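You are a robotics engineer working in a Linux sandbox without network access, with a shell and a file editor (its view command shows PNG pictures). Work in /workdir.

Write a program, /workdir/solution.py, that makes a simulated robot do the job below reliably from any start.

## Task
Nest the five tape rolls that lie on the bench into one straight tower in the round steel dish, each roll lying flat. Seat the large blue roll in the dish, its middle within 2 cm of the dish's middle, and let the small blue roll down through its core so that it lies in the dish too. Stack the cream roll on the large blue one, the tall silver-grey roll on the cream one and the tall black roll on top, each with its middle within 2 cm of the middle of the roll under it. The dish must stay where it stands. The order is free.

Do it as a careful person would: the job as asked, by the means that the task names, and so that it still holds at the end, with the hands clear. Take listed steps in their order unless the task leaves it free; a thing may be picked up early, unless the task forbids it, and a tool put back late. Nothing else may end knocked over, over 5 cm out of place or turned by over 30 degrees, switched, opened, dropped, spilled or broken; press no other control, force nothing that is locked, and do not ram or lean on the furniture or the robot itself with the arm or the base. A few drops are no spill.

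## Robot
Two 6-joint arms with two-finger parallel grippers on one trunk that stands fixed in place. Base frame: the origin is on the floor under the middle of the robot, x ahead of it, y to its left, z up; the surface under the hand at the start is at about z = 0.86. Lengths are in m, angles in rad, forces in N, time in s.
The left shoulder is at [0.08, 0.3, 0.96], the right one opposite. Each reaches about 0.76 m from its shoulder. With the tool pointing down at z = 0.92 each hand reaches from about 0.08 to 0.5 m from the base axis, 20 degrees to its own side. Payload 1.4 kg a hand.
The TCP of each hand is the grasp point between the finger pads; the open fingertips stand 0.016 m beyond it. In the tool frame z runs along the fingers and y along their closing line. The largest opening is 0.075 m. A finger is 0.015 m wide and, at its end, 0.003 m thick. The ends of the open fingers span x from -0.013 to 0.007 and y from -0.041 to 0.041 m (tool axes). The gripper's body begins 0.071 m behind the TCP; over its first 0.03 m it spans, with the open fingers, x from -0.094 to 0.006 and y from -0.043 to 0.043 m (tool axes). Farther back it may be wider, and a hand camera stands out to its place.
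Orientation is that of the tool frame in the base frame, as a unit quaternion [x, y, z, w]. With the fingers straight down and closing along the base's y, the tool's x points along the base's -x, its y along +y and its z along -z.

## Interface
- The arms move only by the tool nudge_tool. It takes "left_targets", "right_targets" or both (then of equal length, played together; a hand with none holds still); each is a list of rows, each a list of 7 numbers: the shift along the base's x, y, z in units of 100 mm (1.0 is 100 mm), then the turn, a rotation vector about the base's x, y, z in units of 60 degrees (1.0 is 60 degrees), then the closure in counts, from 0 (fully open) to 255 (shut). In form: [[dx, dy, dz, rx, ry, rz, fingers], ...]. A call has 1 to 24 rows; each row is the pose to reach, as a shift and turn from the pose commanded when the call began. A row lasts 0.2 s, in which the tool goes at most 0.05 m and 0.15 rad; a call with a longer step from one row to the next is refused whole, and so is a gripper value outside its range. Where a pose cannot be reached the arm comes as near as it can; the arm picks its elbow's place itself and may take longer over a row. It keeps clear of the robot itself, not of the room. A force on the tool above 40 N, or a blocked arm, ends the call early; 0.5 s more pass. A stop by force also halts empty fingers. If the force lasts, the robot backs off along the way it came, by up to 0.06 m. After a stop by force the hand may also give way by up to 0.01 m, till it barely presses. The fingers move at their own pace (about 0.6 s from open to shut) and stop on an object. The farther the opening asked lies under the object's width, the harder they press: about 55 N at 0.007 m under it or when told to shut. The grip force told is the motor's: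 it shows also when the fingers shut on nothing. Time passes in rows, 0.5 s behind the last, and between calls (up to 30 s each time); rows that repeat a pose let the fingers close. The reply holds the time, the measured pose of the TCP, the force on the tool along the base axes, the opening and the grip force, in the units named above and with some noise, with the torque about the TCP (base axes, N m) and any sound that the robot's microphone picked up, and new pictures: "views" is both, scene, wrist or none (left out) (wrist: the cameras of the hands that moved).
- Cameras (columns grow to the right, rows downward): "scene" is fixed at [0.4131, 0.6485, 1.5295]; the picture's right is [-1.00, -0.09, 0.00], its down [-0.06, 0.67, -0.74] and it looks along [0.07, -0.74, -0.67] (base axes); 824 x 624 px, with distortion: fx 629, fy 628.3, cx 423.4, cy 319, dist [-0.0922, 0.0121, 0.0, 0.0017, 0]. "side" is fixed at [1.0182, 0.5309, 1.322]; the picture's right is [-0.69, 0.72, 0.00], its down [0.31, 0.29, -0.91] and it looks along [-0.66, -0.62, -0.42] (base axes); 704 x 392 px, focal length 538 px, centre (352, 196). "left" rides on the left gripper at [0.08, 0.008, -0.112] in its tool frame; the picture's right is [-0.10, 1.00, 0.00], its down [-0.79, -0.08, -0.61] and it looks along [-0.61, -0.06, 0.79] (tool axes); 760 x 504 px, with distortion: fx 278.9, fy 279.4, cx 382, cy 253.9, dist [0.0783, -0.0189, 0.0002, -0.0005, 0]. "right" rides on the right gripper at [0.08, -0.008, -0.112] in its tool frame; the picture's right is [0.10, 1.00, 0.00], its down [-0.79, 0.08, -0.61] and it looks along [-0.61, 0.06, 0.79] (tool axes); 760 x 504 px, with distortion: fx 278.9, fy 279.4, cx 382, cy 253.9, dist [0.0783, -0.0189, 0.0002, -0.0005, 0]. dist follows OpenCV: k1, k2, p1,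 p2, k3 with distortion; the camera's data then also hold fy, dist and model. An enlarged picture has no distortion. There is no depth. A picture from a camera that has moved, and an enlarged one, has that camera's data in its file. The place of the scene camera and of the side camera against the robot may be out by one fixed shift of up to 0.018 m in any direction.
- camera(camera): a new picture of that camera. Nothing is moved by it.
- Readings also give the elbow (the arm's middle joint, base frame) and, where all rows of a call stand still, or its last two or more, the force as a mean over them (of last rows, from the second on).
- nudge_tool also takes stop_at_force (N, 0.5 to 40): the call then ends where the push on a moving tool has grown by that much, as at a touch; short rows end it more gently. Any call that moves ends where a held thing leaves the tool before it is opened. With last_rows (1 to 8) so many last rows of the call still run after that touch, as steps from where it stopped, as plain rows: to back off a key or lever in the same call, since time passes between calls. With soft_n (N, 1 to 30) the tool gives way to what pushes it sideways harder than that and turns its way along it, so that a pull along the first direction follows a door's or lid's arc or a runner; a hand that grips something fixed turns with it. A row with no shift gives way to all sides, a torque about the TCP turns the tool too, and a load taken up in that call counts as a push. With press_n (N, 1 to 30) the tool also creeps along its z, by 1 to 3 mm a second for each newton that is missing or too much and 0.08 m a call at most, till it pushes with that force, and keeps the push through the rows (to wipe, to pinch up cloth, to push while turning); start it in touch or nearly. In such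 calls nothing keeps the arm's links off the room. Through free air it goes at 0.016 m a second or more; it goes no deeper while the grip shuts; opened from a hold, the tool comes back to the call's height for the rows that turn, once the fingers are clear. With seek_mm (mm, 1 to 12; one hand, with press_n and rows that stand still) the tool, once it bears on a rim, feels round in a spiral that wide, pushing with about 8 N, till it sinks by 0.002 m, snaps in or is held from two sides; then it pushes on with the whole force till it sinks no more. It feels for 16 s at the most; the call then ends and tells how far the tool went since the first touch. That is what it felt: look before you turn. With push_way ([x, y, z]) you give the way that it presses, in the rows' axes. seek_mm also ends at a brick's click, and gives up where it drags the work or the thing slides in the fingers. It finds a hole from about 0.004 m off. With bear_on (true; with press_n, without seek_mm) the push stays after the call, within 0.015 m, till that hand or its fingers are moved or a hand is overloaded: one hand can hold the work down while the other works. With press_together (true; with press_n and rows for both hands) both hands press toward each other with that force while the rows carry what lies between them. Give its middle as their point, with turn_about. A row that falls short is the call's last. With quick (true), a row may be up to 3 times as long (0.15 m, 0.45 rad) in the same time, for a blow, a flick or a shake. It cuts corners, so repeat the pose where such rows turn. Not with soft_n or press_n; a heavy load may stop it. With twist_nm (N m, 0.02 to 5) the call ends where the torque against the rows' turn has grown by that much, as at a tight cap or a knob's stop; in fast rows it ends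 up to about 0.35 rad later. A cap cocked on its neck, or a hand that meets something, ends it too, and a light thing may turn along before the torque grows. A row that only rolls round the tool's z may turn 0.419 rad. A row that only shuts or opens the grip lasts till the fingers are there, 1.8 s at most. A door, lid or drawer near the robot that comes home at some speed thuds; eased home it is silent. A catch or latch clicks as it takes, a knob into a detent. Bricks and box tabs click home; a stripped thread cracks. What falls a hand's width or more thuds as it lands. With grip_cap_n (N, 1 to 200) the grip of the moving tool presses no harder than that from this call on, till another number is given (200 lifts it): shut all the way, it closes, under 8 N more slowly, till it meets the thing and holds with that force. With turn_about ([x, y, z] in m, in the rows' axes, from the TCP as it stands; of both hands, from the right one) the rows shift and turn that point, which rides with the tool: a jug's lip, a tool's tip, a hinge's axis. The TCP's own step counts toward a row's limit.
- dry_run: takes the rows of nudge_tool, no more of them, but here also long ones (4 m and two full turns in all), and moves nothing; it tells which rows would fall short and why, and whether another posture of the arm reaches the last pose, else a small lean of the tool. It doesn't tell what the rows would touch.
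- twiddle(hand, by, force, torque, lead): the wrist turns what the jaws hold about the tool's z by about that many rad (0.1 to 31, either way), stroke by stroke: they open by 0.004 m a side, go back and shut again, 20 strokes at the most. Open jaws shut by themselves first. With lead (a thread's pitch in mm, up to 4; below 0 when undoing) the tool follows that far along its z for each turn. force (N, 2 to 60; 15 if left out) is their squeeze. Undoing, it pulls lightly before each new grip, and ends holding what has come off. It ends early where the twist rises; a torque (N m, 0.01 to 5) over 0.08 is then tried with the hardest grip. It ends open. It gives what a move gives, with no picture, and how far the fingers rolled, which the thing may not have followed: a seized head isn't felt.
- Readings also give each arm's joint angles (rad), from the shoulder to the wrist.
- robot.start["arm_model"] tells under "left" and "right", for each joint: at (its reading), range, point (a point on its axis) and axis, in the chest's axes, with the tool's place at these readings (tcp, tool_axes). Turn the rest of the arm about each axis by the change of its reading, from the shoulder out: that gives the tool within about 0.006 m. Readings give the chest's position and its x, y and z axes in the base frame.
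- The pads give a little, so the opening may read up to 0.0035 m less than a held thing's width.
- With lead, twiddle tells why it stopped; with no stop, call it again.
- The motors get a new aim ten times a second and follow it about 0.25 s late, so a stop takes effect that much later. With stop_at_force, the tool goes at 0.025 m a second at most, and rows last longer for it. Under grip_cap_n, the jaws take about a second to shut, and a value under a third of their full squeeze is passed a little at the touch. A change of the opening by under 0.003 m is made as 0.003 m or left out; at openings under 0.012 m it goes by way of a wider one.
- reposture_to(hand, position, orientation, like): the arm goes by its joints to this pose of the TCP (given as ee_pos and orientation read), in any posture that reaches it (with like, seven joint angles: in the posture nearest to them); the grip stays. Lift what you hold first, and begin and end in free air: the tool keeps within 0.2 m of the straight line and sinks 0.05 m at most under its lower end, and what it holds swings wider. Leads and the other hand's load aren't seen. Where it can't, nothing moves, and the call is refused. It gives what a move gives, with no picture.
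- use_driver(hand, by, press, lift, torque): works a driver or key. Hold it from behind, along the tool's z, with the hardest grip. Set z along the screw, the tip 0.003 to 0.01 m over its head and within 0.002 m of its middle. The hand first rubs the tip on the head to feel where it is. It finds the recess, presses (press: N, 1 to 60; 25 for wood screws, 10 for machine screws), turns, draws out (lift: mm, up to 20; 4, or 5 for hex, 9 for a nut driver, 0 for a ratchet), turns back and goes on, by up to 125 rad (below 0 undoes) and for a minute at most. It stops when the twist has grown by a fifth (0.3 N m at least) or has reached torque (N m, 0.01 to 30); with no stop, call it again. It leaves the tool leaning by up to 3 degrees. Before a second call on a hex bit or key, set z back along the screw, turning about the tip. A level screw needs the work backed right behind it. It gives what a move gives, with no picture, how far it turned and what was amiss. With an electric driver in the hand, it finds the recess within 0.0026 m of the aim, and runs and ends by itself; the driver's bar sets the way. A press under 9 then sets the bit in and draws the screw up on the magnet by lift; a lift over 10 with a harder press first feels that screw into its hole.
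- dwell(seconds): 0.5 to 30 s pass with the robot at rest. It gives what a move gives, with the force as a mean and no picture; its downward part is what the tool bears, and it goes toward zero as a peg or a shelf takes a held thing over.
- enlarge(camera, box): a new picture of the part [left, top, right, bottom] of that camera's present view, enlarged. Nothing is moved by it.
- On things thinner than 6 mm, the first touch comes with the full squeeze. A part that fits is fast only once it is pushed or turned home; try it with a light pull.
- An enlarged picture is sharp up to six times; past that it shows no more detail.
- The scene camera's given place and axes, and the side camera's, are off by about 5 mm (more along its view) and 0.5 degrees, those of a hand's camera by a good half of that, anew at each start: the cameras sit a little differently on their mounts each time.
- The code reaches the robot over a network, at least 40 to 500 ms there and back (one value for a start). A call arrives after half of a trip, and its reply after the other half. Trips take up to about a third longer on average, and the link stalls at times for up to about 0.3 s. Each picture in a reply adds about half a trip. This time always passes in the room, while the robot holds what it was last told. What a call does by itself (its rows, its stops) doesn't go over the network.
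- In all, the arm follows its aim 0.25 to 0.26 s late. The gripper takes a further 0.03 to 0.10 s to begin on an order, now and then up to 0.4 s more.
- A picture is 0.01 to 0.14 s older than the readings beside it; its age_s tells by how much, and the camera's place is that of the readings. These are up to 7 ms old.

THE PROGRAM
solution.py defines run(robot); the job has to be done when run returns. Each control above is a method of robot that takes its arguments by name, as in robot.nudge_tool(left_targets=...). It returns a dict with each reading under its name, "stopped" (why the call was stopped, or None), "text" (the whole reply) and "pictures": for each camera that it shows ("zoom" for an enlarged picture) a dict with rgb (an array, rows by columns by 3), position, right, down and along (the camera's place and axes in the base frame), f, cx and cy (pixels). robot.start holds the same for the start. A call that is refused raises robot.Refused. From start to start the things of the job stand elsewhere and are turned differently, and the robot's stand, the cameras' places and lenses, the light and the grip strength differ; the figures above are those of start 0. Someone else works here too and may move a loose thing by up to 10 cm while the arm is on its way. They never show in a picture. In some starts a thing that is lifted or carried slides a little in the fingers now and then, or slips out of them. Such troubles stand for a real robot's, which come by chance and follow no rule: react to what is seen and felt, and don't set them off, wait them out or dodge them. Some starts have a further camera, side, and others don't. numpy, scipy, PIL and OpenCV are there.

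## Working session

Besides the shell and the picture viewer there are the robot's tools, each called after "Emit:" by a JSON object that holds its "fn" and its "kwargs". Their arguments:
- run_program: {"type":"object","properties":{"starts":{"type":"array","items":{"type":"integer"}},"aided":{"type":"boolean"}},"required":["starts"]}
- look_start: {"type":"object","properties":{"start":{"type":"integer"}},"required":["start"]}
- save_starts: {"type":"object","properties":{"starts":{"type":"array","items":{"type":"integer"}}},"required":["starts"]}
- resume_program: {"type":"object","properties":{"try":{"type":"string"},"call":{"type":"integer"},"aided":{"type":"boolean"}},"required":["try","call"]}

Start 0 reads:
t: 0.0
left_ee_pos: [0.3057, 0.3, 0.8858]
left_orientation: [0.005, 1.0, 0.003, 0.001]
left_force: [-0.1, -0.5, 0.0]
left_ft_torque: [0.02, 0.01, 0.01]
left_finger_gap: 0.0751
left_finger_force: 0.0
left_joint angles: [0.005, 0.136, 0.0, 2.063, 0.941, 1.576, -0.005]
left_elbow: [0.1162, 0.3, 1.222]
right_ee_pos: [0.3983, -0.3027, 0.8849]
right_orientation: [0.0, 1.0, -0.003, 0.003]
right_force: [-0.7, 0.0, -0.6]
right_ft_torque: [0.01, 0.02, -0.01]
right_finger_gap: 0.0751
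right_finger_force: 0.0
right_joint angles: [-0.005, 0.466, 0.0, 1.627, 1.042, 1.576, -0.005]
right_elbow: [0.1991, -0.301, 1.196]
chest position: [-0.0002, -0.0, 0.9599]
chest axes: [[1.0, 0.0, 0.0], [0.0, 1.0, 0.0], [0.0, 0.0, 1.0]]
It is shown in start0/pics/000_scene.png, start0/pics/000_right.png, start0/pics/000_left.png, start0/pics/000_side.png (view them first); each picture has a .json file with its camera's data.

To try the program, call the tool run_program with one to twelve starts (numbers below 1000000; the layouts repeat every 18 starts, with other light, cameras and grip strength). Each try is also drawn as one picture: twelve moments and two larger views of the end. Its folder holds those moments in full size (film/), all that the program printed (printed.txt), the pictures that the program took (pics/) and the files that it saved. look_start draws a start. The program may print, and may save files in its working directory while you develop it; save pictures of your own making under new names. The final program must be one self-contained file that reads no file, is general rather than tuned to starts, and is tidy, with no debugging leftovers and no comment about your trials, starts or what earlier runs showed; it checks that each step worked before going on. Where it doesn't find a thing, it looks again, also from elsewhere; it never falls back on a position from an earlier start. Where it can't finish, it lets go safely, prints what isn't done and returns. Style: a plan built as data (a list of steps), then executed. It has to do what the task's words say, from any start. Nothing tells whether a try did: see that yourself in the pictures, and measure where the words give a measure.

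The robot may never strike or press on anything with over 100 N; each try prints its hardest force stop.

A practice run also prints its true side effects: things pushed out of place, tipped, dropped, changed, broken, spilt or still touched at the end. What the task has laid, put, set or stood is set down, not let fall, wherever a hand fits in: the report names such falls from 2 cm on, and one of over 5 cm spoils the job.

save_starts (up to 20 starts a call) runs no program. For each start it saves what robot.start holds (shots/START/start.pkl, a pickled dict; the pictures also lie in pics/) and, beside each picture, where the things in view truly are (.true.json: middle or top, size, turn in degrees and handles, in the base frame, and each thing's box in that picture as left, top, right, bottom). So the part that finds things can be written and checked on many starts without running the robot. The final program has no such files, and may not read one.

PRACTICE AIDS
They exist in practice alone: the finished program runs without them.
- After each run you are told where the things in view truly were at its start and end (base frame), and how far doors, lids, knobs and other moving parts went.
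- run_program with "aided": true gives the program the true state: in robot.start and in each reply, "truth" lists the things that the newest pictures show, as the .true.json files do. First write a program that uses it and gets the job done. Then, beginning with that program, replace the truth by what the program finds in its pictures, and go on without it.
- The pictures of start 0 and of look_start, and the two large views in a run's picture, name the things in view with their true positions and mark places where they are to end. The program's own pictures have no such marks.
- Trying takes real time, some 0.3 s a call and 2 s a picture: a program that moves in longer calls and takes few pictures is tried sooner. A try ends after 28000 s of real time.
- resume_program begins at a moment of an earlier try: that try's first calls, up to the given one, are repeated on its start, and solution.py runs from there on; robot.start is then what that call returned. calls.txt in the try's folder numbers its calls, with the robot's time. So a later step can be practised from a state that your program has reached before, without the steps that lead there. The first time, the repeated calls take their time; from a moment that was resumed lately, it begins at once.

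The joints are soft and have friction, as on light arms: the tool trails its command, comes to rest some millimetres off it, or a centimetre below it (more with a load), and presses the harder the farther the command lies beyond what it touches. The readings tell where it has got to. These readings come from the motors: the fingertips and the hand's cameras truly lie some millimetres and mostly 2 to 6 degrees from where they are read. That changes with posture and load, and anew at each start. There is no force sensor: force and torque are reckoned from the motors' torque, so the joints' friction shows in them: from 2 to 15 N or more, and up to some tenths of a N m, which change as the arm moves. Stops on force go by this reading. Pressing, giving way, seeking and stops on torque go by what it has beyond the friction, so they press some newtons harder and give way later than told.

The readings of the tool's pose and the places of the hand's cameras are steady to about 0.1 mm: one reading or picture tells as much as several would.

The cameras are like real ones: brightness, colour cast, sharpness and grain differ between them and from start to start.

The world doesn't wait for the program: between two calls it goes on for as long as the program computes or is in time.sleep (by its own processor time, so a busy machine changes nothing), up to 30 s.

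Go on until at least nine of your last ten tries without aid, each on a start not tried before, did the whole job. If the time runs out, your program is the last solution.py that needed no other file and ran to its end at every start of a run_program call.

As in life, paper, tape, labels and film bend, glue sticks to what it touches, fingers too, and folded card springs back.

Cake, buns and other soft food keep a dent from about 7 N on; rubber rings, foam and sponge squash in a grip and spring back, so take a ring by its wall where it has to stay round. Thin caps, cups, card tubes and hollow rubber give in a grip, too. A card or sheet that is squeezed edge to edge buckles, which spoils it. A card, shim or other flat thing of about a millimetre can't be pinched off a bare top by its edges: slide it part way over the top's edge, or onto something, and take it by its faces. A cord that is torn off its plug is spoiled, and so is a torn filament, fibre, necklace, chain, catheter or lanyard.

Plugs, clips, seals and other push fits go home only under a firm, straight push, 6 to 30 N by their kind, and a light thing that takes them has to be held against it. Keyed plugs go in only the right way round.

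```bash
cd /workdir; ls -laR . | head -50; cat start0/pics/*.json; nproc; free -g; python3 -c "import cv2, scipy, numpy, PIL; print(cv2.__version__, scipy.__version__, numpy.__version__, PIL.__version__)"; python3 --version; pip list 2>/dev/null
```

```text
.:
total 16
drwxr-xr-x  4 agent agent 4096 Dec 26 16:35 .
drwxr-xr-x 22 root  root  4096 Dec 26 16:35 ..
drwxr-xr-x  2 agent agent 4096 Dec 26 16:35 pics
drwxr-xr-x  3 agent agent 4096 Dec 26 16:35 start0

./pics:
total 8
drwxr-xr-x 2 agent agent 4096 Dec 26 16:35 .
drwxr-xr-x 4 agent agent 4096 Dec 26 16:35 ..

./start0:
total 12
drwxr-xr-x 3 agent agent 4096 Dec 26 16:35 .
drwxr-xr-x 4 agent agent 4096 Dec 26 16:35 ..
drwxr-xr-x 2 agent agent 4096 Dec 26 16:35 pics

./start0/pics:
total 2016
drwxr-xr-x 2 agent agent   4096 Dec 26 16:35 .
drwxr-xr-x 3 agent agent   4096 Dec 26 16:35 ..
-rw-r--r-- 1 agent agent    276 Jan  1  1970 000_left.json
-rw-r--r-- 1 agent agent 472823 Jan  1  1970 000_left.png
-rw-r--r-- 1 agent agent    279 Jan  1  1970 000_right.json
-rw-r--r-- 1 agent agent 457937 Jan  1  1970 000_right.png
-rw-r--r-- 1 agent agent    274 Jan  1  1970 000_scene.json
-rw-r--r-- 1 agent agent 721266 Jan  1  1970 000_scene.png
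-rw-r--r-- 1 agent agent    196 Jan  1  1970 000_side.json
-rw-r--r-- 1 agent agent 380043 Jan  1  1970 000_side.png
{"position": [0.2251, 0.3089, 0.9965], "right": [0.1086, 0.9941, 0.0053], "down": [0.7844, -0.089, 0.6139], "along": [0.6107, -0.0625, -0.7894], "f": 278.9, "cx": 382.0, "cy": 253.9, "fy": 279.4, "dist": [0.0783, -0.0189, 0.0002, -0.0005, 0], "model": "radial", "age_s": 0.02}{"position": [0.3168, -0.3098, 0.9964], "right": [-0.0964, 0.9953, -0.0059], "down": [0.7827, 0.0794, 0.6173], "along": [0.6149, 0.0548, -0.7868], "f": 278.9, "cx": 382.0, "cy": 253.9, "fy": 279.4, "dist": [0.0783, -0.0189, 0.0002, -0.0005, 0], "model": "radial", "age_s": 0.024}{"position": [0.4131, 0.6485, 1.5295], "right": [-0.9955, -0.0949, 0.0], "down": [-0.0636, 0.6676, -0.7418], "along": [0.0704, -0.7384, -0.6707], "f": 629.0, "cx": 423.4, "cy": 319.0, "fy": 628.3, "dist": [-0.0922, 0.0121, 0.0, 0.0017, 0], "model": "radial", "age_s": 0.036}{"position": [1.0182, 0.5309, 1.322], "right": [-0.6896, 0.7242, 0.0], "down": [0.307, 0.2923, -0.9057], "along": [-0.6559, -0.6246, -0.4239], "f": 538.5, "cx": 352.0, "cy": 196.0, "age_s": 0.024}2
               total        used        free      shared  buff/cache   available
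Mem:               3           0           3           0           0           3
Swap:              0           0           0
4.12.0 1.16.1 2.3.5 12.3.0
Python 3.13.15
```

View /workdir/start0/pics/000_scene.png

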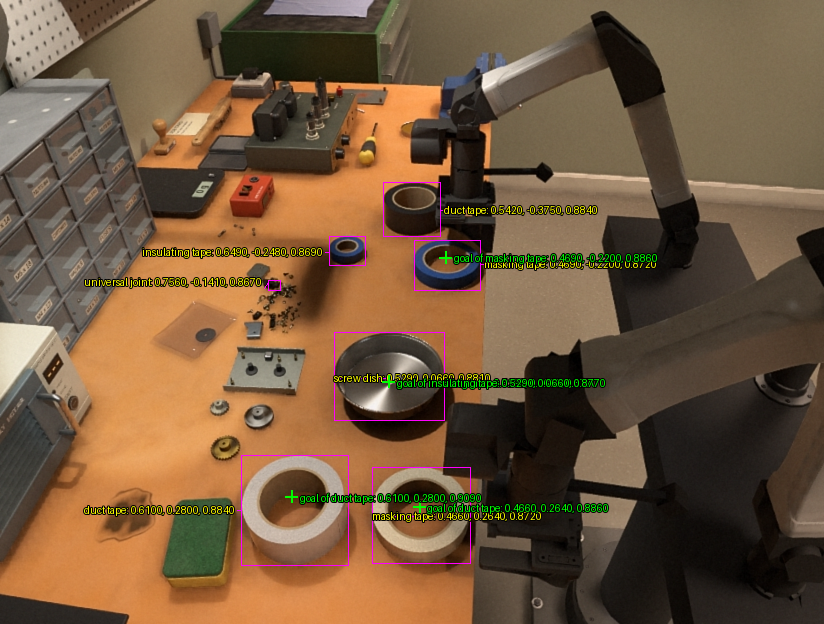

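View /workdir/start0/pics/000_right.png

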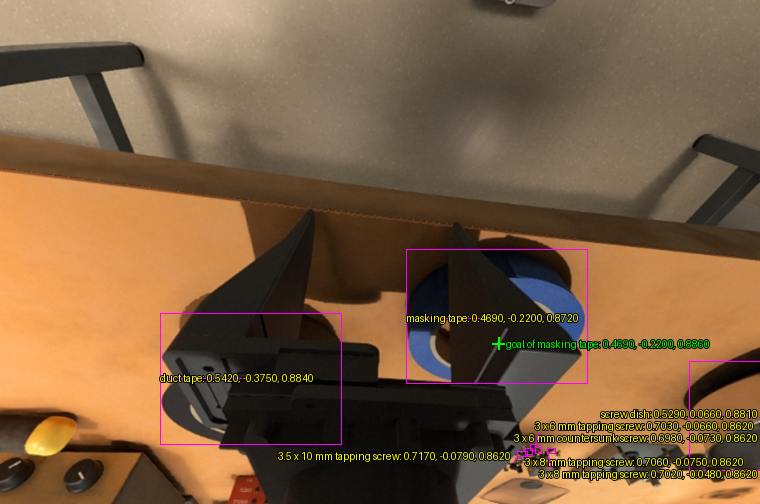

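View /workdir/start0/pics/000_left.png

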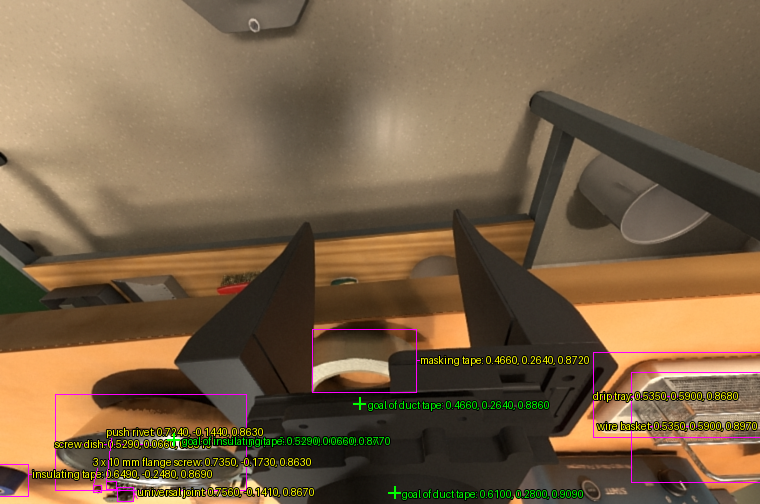

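View /workdir/start0/pics/000_side.png

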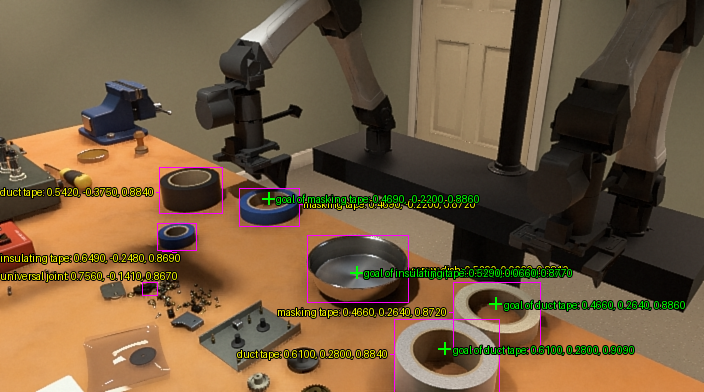

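Emit:
{"fn": "save_starts", "kwargs": {"starts": [0,1,2,3,4,5,6,7,8,9,10,11,12,13,14,15,16,17]}}

```text
shots/0: start.pkl, pics/000_scene.true.json, pics/000_right.true.json, pics/000_left.true.json, pics/000_side.true.json
shots/1: start.pkl, pics/000_scene.true.json, pics/000_right.true.json, pics/000_left.true.json, pics/000_side.true.json
shots/2: start.pkl, pics/000_scene.true.json, pics/000_right.true.json, pics/000_left.true.json, pics/000_side.true.json
shots/3: start.pkl, pics/000_scene.true.json, pics/000_right.true.json, pics/000_left.true.json, pics/000_side.true.json
shots/4: start.pkl, pics/000_scene.true.json, pics/000_right.true.json, pics/000_left.true.json, pics/000_side.true.json
shots/5: start.pkl, pics/000_scene.true.json, pics/000_right.true.json, pics/000_left.true.json, pics/000_side.true.json
shots/6: start.pkl, pics/000_scene.true.json, pics/000_right.true.json, pics/000_left.true.json, pics/000_side.true.json
shots/7: start.pkl, pics/000_scene.true.json, pics/000_right.true.json, pics/000_left.true.json, pics/000_side.true.json
shots/8: start.pkl, pics/000_scene.true.json, pics/000_right.true.json, pics/000_left.true.json, pics/000_side.true.json
shots/9: start.pkl, pics/000_scene.true.json, pics/000_right.true.json, pics/000_left.true.json, pics/000_side.true.json
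shots/10: start.pkl, pics/000_scene.true.json, pics/000_right.true.json, pics/000_left.true.json, pics/000_side.true.json
shots/11: start.pkl, pics/000_scene.true.json, pics/000_right.true.json, pics/000_left.true.json, pics/000_side.true.json
shots/12: start.pkl, pics/000_scene.true.json, pics/000_right.true.json, pics/000_left.true.json, pics/000_side.true.json
shots/13: start.pkl, pics/000_scene.true.json, pics/000_right.true.json, pics/000_left.true.json, pics/000_side.true.json
shots/14: start.pkl, pics/000_scene.true.json, pics/000_right.true.json, pics/000_left.true.json, pics/000_side.true.json
shots/15: start.pkl, pics/000_scene.true.json, pics/000_right.true.json, pics/000_left.true.json, pics/000_side.true.json
shots/16: start.pkl, pics/000_scene.true.json, pics/000_right.true.json, pics/000_left.true.json, pics/000_side.true.json
shots/17: start.pkl, pics/000_scene.true.json, pics/000_right.true.json, pics/000_left.true.json, pics/000_side.true.json
```

```bash
cd /workdir; ls -la shots/0 shots/0/pics; cat shots/0/pics/000_scene.true.json; echo; python3 -c "
import pickle
d=pickle.load(open('shots/0/start.pkl','rb'))
for k,v in d.items():
    if k=='pictures':
        for c,p in v.items(): print(c,{a:(b if a!='rgb' else b.shape) for a,b in p.items()})
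    else: print(k,repr(v))
"
```

```text
shots/0:
total 4580
drwxr-xr-x  3 agent agent    4096 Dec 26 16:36 .
drwxr-xr-x 20 agent agent    4096 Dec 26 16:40 ..
drwxr-xr-x  2 agent agent    4096 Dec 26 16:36 pics
-rw-r--r--  1 agent agent 4674050 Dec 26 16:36 start.pkl

shots/0/pics:
total 2076
drwxr-xr-x 2 agent agent   4096 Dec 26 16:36 .
drwxr-xr-x 3 agent agent   4096 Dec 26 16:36 ..
-rw-r--r-- 1 agent agent    276 Jan  1  1970 000_left.json
-rw-r--r-- 1 agent agent 481583 Jan  1  1970 000_left.png
-rw-r--r-- 1 agent agent   2677 Jan  1  1970 000_left.true.json
-rw-r--r-- 1 agent agent    279 Jan  1  1970 000_right.json
-rw-r--r-- 1 agent agent 468201 Jan  1  1970 000_right.png
-rw-r--r-- 1 agent agent   2680 Jan  1  1970 000_right.true.json
-rw-r--r-- 1 agent agent    274 Jan  1  1970 000_scene.json
-rw-r--r-- 1 agent agent 741748 Jan  1  1970 000_scene.png
-rw-r--r-- 1 agent agent   2651 Jan  1  1970 000_scene.true.json
-rw-r--r-- 1 agent agent    196 Jan  1  1970 000_side.json
-rw-r--r-- 1 agent agent 381824 Jan  1  1970 000_side.png
-rw-r--r-- 1 agent agent   2651 Jan  1  1970 000_side.true.json
{"time_s": 0.0, "things": [{"name": "masking tape", "centre": [0.469, -0.22, 0.872], "size": [0.112, 0.112, 0.025], "yaw": -84.0, "tilt": 0, "foot_top_z": [0.86, 0.885], "box": [414, 240, 480, 290]}, {"name": "screw dish", "centre": [0.529, 0.066, 0.881], "size": [0.15, 0.146, 0.042], "yaw": -74.0, "tilt": 0, "foot_top_z": [0.86, 0.902], "box": [334, 332, 444, 420]}, {"name": "insulating tape", "centre": [0.649, -0.248, 0.869], "size": [0.062, 0.062, 0.019], "yaw": -144.0, "tilt": 0, "foot_top_z": [0.86, 0.879], "box": [329, 236, 365, 265]}, {"name": "masking tape", "centre": [0.466, 0.264, 0.872], "size": [0.112, 0.112, 0.025], "yaw": -89.0, "tilt": 0, "foot_top_z": [0.86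, 0.885], "box": [372, 467, 470, 563]}, {"name": "duct tape", "centre": [0.61, 0.28, 0.884], "size": [0.115, 0.115, 0.048], "yaw": -90.0, "tilt": 0, "foot_top_z": [0.86, 0.908], "box": [241, 455, 348, 565]}, {"name": "duct tape", "centre": [0.542, -0.375, 0.884], "size": [0.115, 0.115, 0.048], "yaw": -81.0, "tilt": 0, "foot_top_z": [0.86, 0.908], "box": [383, 182, 440, 236]}, {"name": "3 x 10 mm flange screw", "centre": [0.735, -0.173, 0.863], "size": [0.008, 0.008, 0.013], "yaw": 41.0, "tilt": 108, "foot_top_z": [0.857, 0.868]}, {"name": "push rivet", "centre": [0.724, -0.144, 0.863], "size": [0.006, 0.006, 0.015], "yaw": -37.0, "tilt": 104, "foot_top_z": [0.858, 0.868]}, {"name": "wire basket", "centre": [0.535, 0.59, 0.897], "size": [0.115, 0.072, 0.067], "yaw": -90.0, "tilt": 0, "foot_top_z": [0.864, 0.931], "handles": [[0.535, 0.59, 0.928]]}, {"name": "drip tray", "centre": [0.535, 0.59, 0.868], "size": [0.17, 0.12, 0.016], "yaw": -90.0, "tilt": 0, "foot_top_z": [0.86, 0.876]}, {"name": "3 x 6 mm countersunk screw", "centre": [0.698, -0.073, 0.862], "size": [0.005, 0.005, 0.008], "yaw": 124.0, "tilt": 105, "foot_top_z": [0.858, 0.865]}, {"name": "3 x 8 mm tapping screw", "centre": [0.706, -0.075, 0.862], "size": [0.005, 0.005, 0.009], "yaw": -160.0, "tilt": 106, "foot_top_z": [0.858, 0.866]}, {"name": "3 x 6 mm tapping screw", "centre": [0.703, -0.066, 0.862], "size": [0.005, 0.005, 0.009], "yaw": -22.0, "tilt": 107, "foot_top_z": [0.858, 0.866]}, {"name": "3.5 x 10 mm tapping screw", "centre": [0.717, -0.079, 0.862], "size": [0.006, 0.006, 0.012], "yaw": 167.0, "tilt": 99, "foot_top_z": [0.858, 0.866]}, {"name": "universal joint", "centre": [0.756, -0.141, 0.867], "size": [0.009, 0.019, 0.014], "yaw": 86.0, "tilt": 0, "foot_top_z": [0.86, 0.874], "box": [268, 280,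 280, 290]}, {"name": "3 x 8 mm tapping screw", "centre": [0.702, -0.048, 0.862], "size": [0.005, 0.005, 0.01], "yaw": 169.0, "tilt": 104, "foot_top_z": [0.858, 0.865]}]}
stopped None
text 't: 0.0\nleft_ee_pos: [0.3057, 0.3, 0.8858]\nleft_orientation: [0.005, 1.0, 0.003, 0.001]\nleft_force: [-0.1, -0.5, 0.0]\nleft_ft_torque: [0.02, 0.01, 0.01]\nleft_finger_gap: 0.0751\nleft_finger_force: 0.0\nleft_joint angles: [0.005, 0.136, 0.0, 2.063, 0.941, 1.576, -0.005]\nleft_elbow: [0.1162, 0.3, 1.222]\nright_ee_pos: [0.3983, -0.3027, 0.8849]\nright_orientation: [0.0, 1.0, -0.003, 0.003]\nright_force: [-0.7, 0.0, -0.6]\nright_ft_torque: [0.01, 0.02, -0.01]\nright_finger_gap: 0.0751\nright_finger_force: 0.0\nright_joint angles: [-0.005, 0.466, 0.0, 1.627, 1.042, 1.576, -0.005]\nright_elbow: [0.1991, -0.301, 1.196]\nchest position: [-0.0002, -0.0, 0.9599]\nchest axes: [[1.0, 0.0, 0.0], [0.0, 1.0, 0.0], [0.0, 0.0, 1.0]]'
t 0.0
left_ee_pos [0.3057, 0.3, 0.8858]
left_orientation [0.005, 1.0, 0.003, 0.001]
left_force [-0.1, -0.5, 0.0]
left_ft_torque [0.02, 0.01, 0.01]
left_finger_gap 0.0751
left_finger_force 0.0
left_joint angles [0.005, 0.136, 0.0, 2.063, 0.941, 1.576, -0.005]
left_elbow [0.1162, 0.3, 1.222]
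right_ee_pos [0.3983, -0.3027, 0.8849]
right_orientation [0.0, 1.0, -0.003, 0.003]
right_force [-0.7, 0.0, -0.6]
right_ft_torque [0.01, 0.02, -0.01]
right_finger_gap 0.0751
right_finger_force 0.0
right_joint angles [-0.005, 0.466, 0.0, 1.627, 1.042, 1.576, -0.005]
right_elbow [0.1991, -0.301, 1.196]
chest position [-0.0002, -0.0, 0.9599]
chest axes [[1.0, 0.0, 0.0], [0.0, 1.0, 0.0], [0.0, 0.0, 1.0]]
scene {'position': array([0.4131, 0.6485, 1.5295]), 'right': array([-0.9955, -0.0949,  0.    ]), 'down': array([-0.0636,  0.6676, -0.7418]), 'along': array([ 0.0704, -0.7384, -0.6707]), 'f': 629.0, 'cx': 423.4, 'cy': 319.0, 'fy': 628.3, 'dist': array([-0.0922,  0.0121,  0.    ,  0.0017,  0.    ]), 'model': 'radial', 'age_s': 0.036, 'rgb': (624, 824, 3)}
right {'position': array([ 0.3168, -0.3098,  0.9964]), 'right': array([-0.0964,  0.9953, -0.0059]), 'down': array([0.7827, 0.0794, 0.6173]), 'along': array([ 0.6149,  0.0548, -0.7868]), 'f': 278.9, 'cx': 382.0, 'cy': 253.9, 'fy': 279.4, 'dist': array([ 0.0783, -0.0189,  0.0002, -0.0005,  0.    ]), 'model': 'radial', 'age_s': 0.024, 'rgb': (504, 760, 3)}
left {'position': array([0.2251, 0.3089, 0.9965]), 'right': array([0.1086, 0.9941, 0.0053]), 'down': array([ 0.7844, -0.089 ,  0.6139]), 'along': array([ 0.6107, -0.0625, -0.7894]), 'f': 278.9, 'cx': 382.0, 'cy': 253.9, 'fy': 279.4, 'dist': array([ 0.0783, -0.0189,  0.0002, -0.0005,  0.    ]), 'model': 'radial', 'age_s': 0.02, 'rgb': (504, 760, 3)}
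side {'position': array([1.0182, 0.5309, 1.322 ]), 'right': array([-0.6896,  0.7242,  0.    ]), 'down': array([ 0.307 ,  0.2923, -0.9057]), 'along': array([-0.6559, -0.6246, -0.4239]), 'f': 538.5, 'cx': 352.0, 'cy': 196.0, 'age_s': 0.024, 'rgb': (392, 704, 3)}
arm_model {'left': {'at': [0.00489, 0.13631, 0.0, 2.06246, 0.94143, 1.57638, -0.00524], 'range': [[-2.58309, 3.01942], [-1.53589, 2.05949], [0.0, 0.0], [0.03491, 3.05433], [-1.53589, 1.53589], [0.03491, 3.10669], [-2.05949, 2.05949]], 'point': [[0.06, 0.3, -0.0409], [0.08, 0.2999, 0.0], [0.08, 0.2999, 0.0], [0.1159, 0.2997, 0.2616], [0.3494, 0.2986, 0.1662], [0.389, 0.2984, 0.0922], [0.3495, 0.2988, 0.0569]], 'axis': [[0.0, 0.0, -1.0], [0.0049, 1.0, 0.0], [0.0, 0.0, 0.0], [0.0049, 1.0, 0.0], [0.0049, 1.0, 0.0], [1.0, -0.0049, 0.0015], [-0.0015, -0.0056, 1.0]], 'slides': [False, False, False, False, False, False, False], 'tcp': [0.3057, 0.3, -0.0742], 'tool_axes': [[-0.9999, 0.0102, -0.0014], [0.0102, 0.9999, 0.0056], [0.0015, 0.0056, -1.0]]}, 'right': {'at': [-0.00506, 0.4667, 0.0, 1.62665, 1.04249, 1.57533, -0.00506], 'range': [[-2.58309, 3.01942], [-1.53589, 2.05949], [0.0, 0.0], [0.03491, 3.05433], [-1.53589, 1.53589], [0.03491, 3.10669], [-2.05949, 2.05949]], 'point': [[0.06, -0.3, -0.0409], [0.08, -0.3001, 0.0], [0.08, -0.3001, 0.0], [0.1988, -0.3007, 0.2358], [0.441, -0.3019, 0.1655], [0.481, -0.3021, 0.0917], [0.4417, -0.3021, 0.0562]], 'axis': [[0.0, 0.0, 1.0], [0.0051, 1.0, 0.0], [0.0, 0.0, 0.0], [0.0051, 1.0, 0.0], [0.0051, 1.0, 0.0], [-1.0, 0.0051, -0.0059], [0.0059, -0.0046, -1.0]], 'slides': [False, False, False, False, False, False, False], 'tcp': [0.3985, -0.3027, -0.0751], 'tool_axes': [[-1.0, 0.0001, -0.0059], [0.0001, 1.0, -0.0046], [0.0059, -0.0046, -1.0]]}}
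```

```bash
cd /workdir; cat > summ.py <<'E'
import pickle, json, numpy as np, cv2
ims=[]
for s in range(18):
    d=pickle.load(open(f'shots/{s}/start.pkl','rb'))
    t=json.load(open(f'shots/{s}/pics/000_scene.true.json'))
    print('==',s, list(d['pictures']), d['left_ee_pos'], d['right_ee_pos'], d['chest position'], 'cam',d['pictures']['scene']['position'], d['pictures']['scene']['along'], d['pictures']['scene']['f'], d['pictures']['scene']['rgb'].shape)
    for th in t['things']:
        if max(th['size'])>0.03: print('   ',th['name'],th['centre'],th['size'],th['foot_top_z'])
    ims.append(cv2.resize(d['pictures']['scene']['rgb'][:,:,::-1],(618,468),interpolation=cv2.INTER_AREA))
for k in range(2):
    cv2.imwrite(f'm{k}.png',np.vstack([np.hstack(ims[k*9+i*3:k*9+i*3+3]) for i in range(3)]))
E
python3 summ.py
```

```text
== 0 ['scene', 'right', 'left', 'side'] [0.3057, 0.3, 0.8858] [0.3983, -0.3027, 0.8849] [-0.0002, -0.0, 0.9599] cam [0.4131 0.6485 1.5295] [ 0.0704 -0.7384 -0.6707] 629.0 (624, 824, 3)
    masking tape [0.469, -0.22, 0.872] [0.112, 0.112, 0.025] [0.86, 0.885]
    screw dish [0.529, 0.066, 0.881] [0.15, 0.146, 0.042] [0.86, 0.902]
    insulating tape [0.649, -0.248, 0.869] [0.062, 0.062, 0.019] [0.86, 0.879]
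    masking tape [0.466, 0.264, 0.872] [0.112, 0.112, 0.025] [0.86, 0.885]
    duct tape [0.61, 0.28, 0.884] [0.115, 0.115, 0.048] [0.86, 0.908]
    duct tape [0.542, -0.375, 0.884] [0.115, 0.115, 0.048] [0.86, 0.908]
    wire basket [0.535, 0.59, 0.897] [0.115, 0.072, 0.067] [0.864, 0.931]
    drip tray [0.535, 0.59, 0.868] [0.17, 0.12, 0.016] [0.86, 0.876]
== 1 ['scene', 'right', 'left', 'side'] [0.3946, 0.3007, 0.8908] [0.3989, -0.3006, 0.8847] [0.0, 0.0001, 0.9602] cam [ 0.9539 -0.57    1.4621] [-0.5116  0.6234 -0.5913] 636.7 (624, 824, 3)
    masking tape [0.477, -0.072, 0.872] [0.112, 0.112, 0.025] [0.86, 0.885]
    screw dish [0.518, 0.163, 0.881] [0.15, 0.146, 0.042] [0.86, 0.902]
    insulating tape [0.618, -0.034, 0.869] [0.062, 0.062, 0.019] [0.86, 0.879]
    masking tape [0.475, 0.326, 0.872] [0.112, 0.112, 0.025] [0.86, 0.885]
    duct tape [0.61, 0.38, 0.884] [0.115, 0.115, 0.048] [0.86, 0.908]
    duct tape [0.517, -0.343, 0.884] [0.115, 0.115, 0.048] [0.86, 0.908]
    drive pulley [0.7, 0.235, 0.867] [0.039, 0.039, 0.014] [0.86, 0.874]
    felt oil applicator [0.48, -0.61, 0.886] [0.032, 0.032, 0.052] [0.86, 0.912]
    brass gear [0.73, 0.29, 0.866] [0.037, 0.037, 0.012] [0.86, 0.872]Traceback (most recent call last):
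  File "/workdir/summ.py", line 8, in <module>
    if max(th['size'])>0.03: print('   ',th['name'],th['centre'],th['size'],th['foot_top_z'])
           ~~^^^^^^^^
KeyError: 'size'
```

View /workdir/m0.png

```text
The path /workdir/m0.png does not exist. Please provide a valid path.
```

View /workdir/m1.png

```text
The path /workdir/m1.png does not exist. Please provide a valid path.
```

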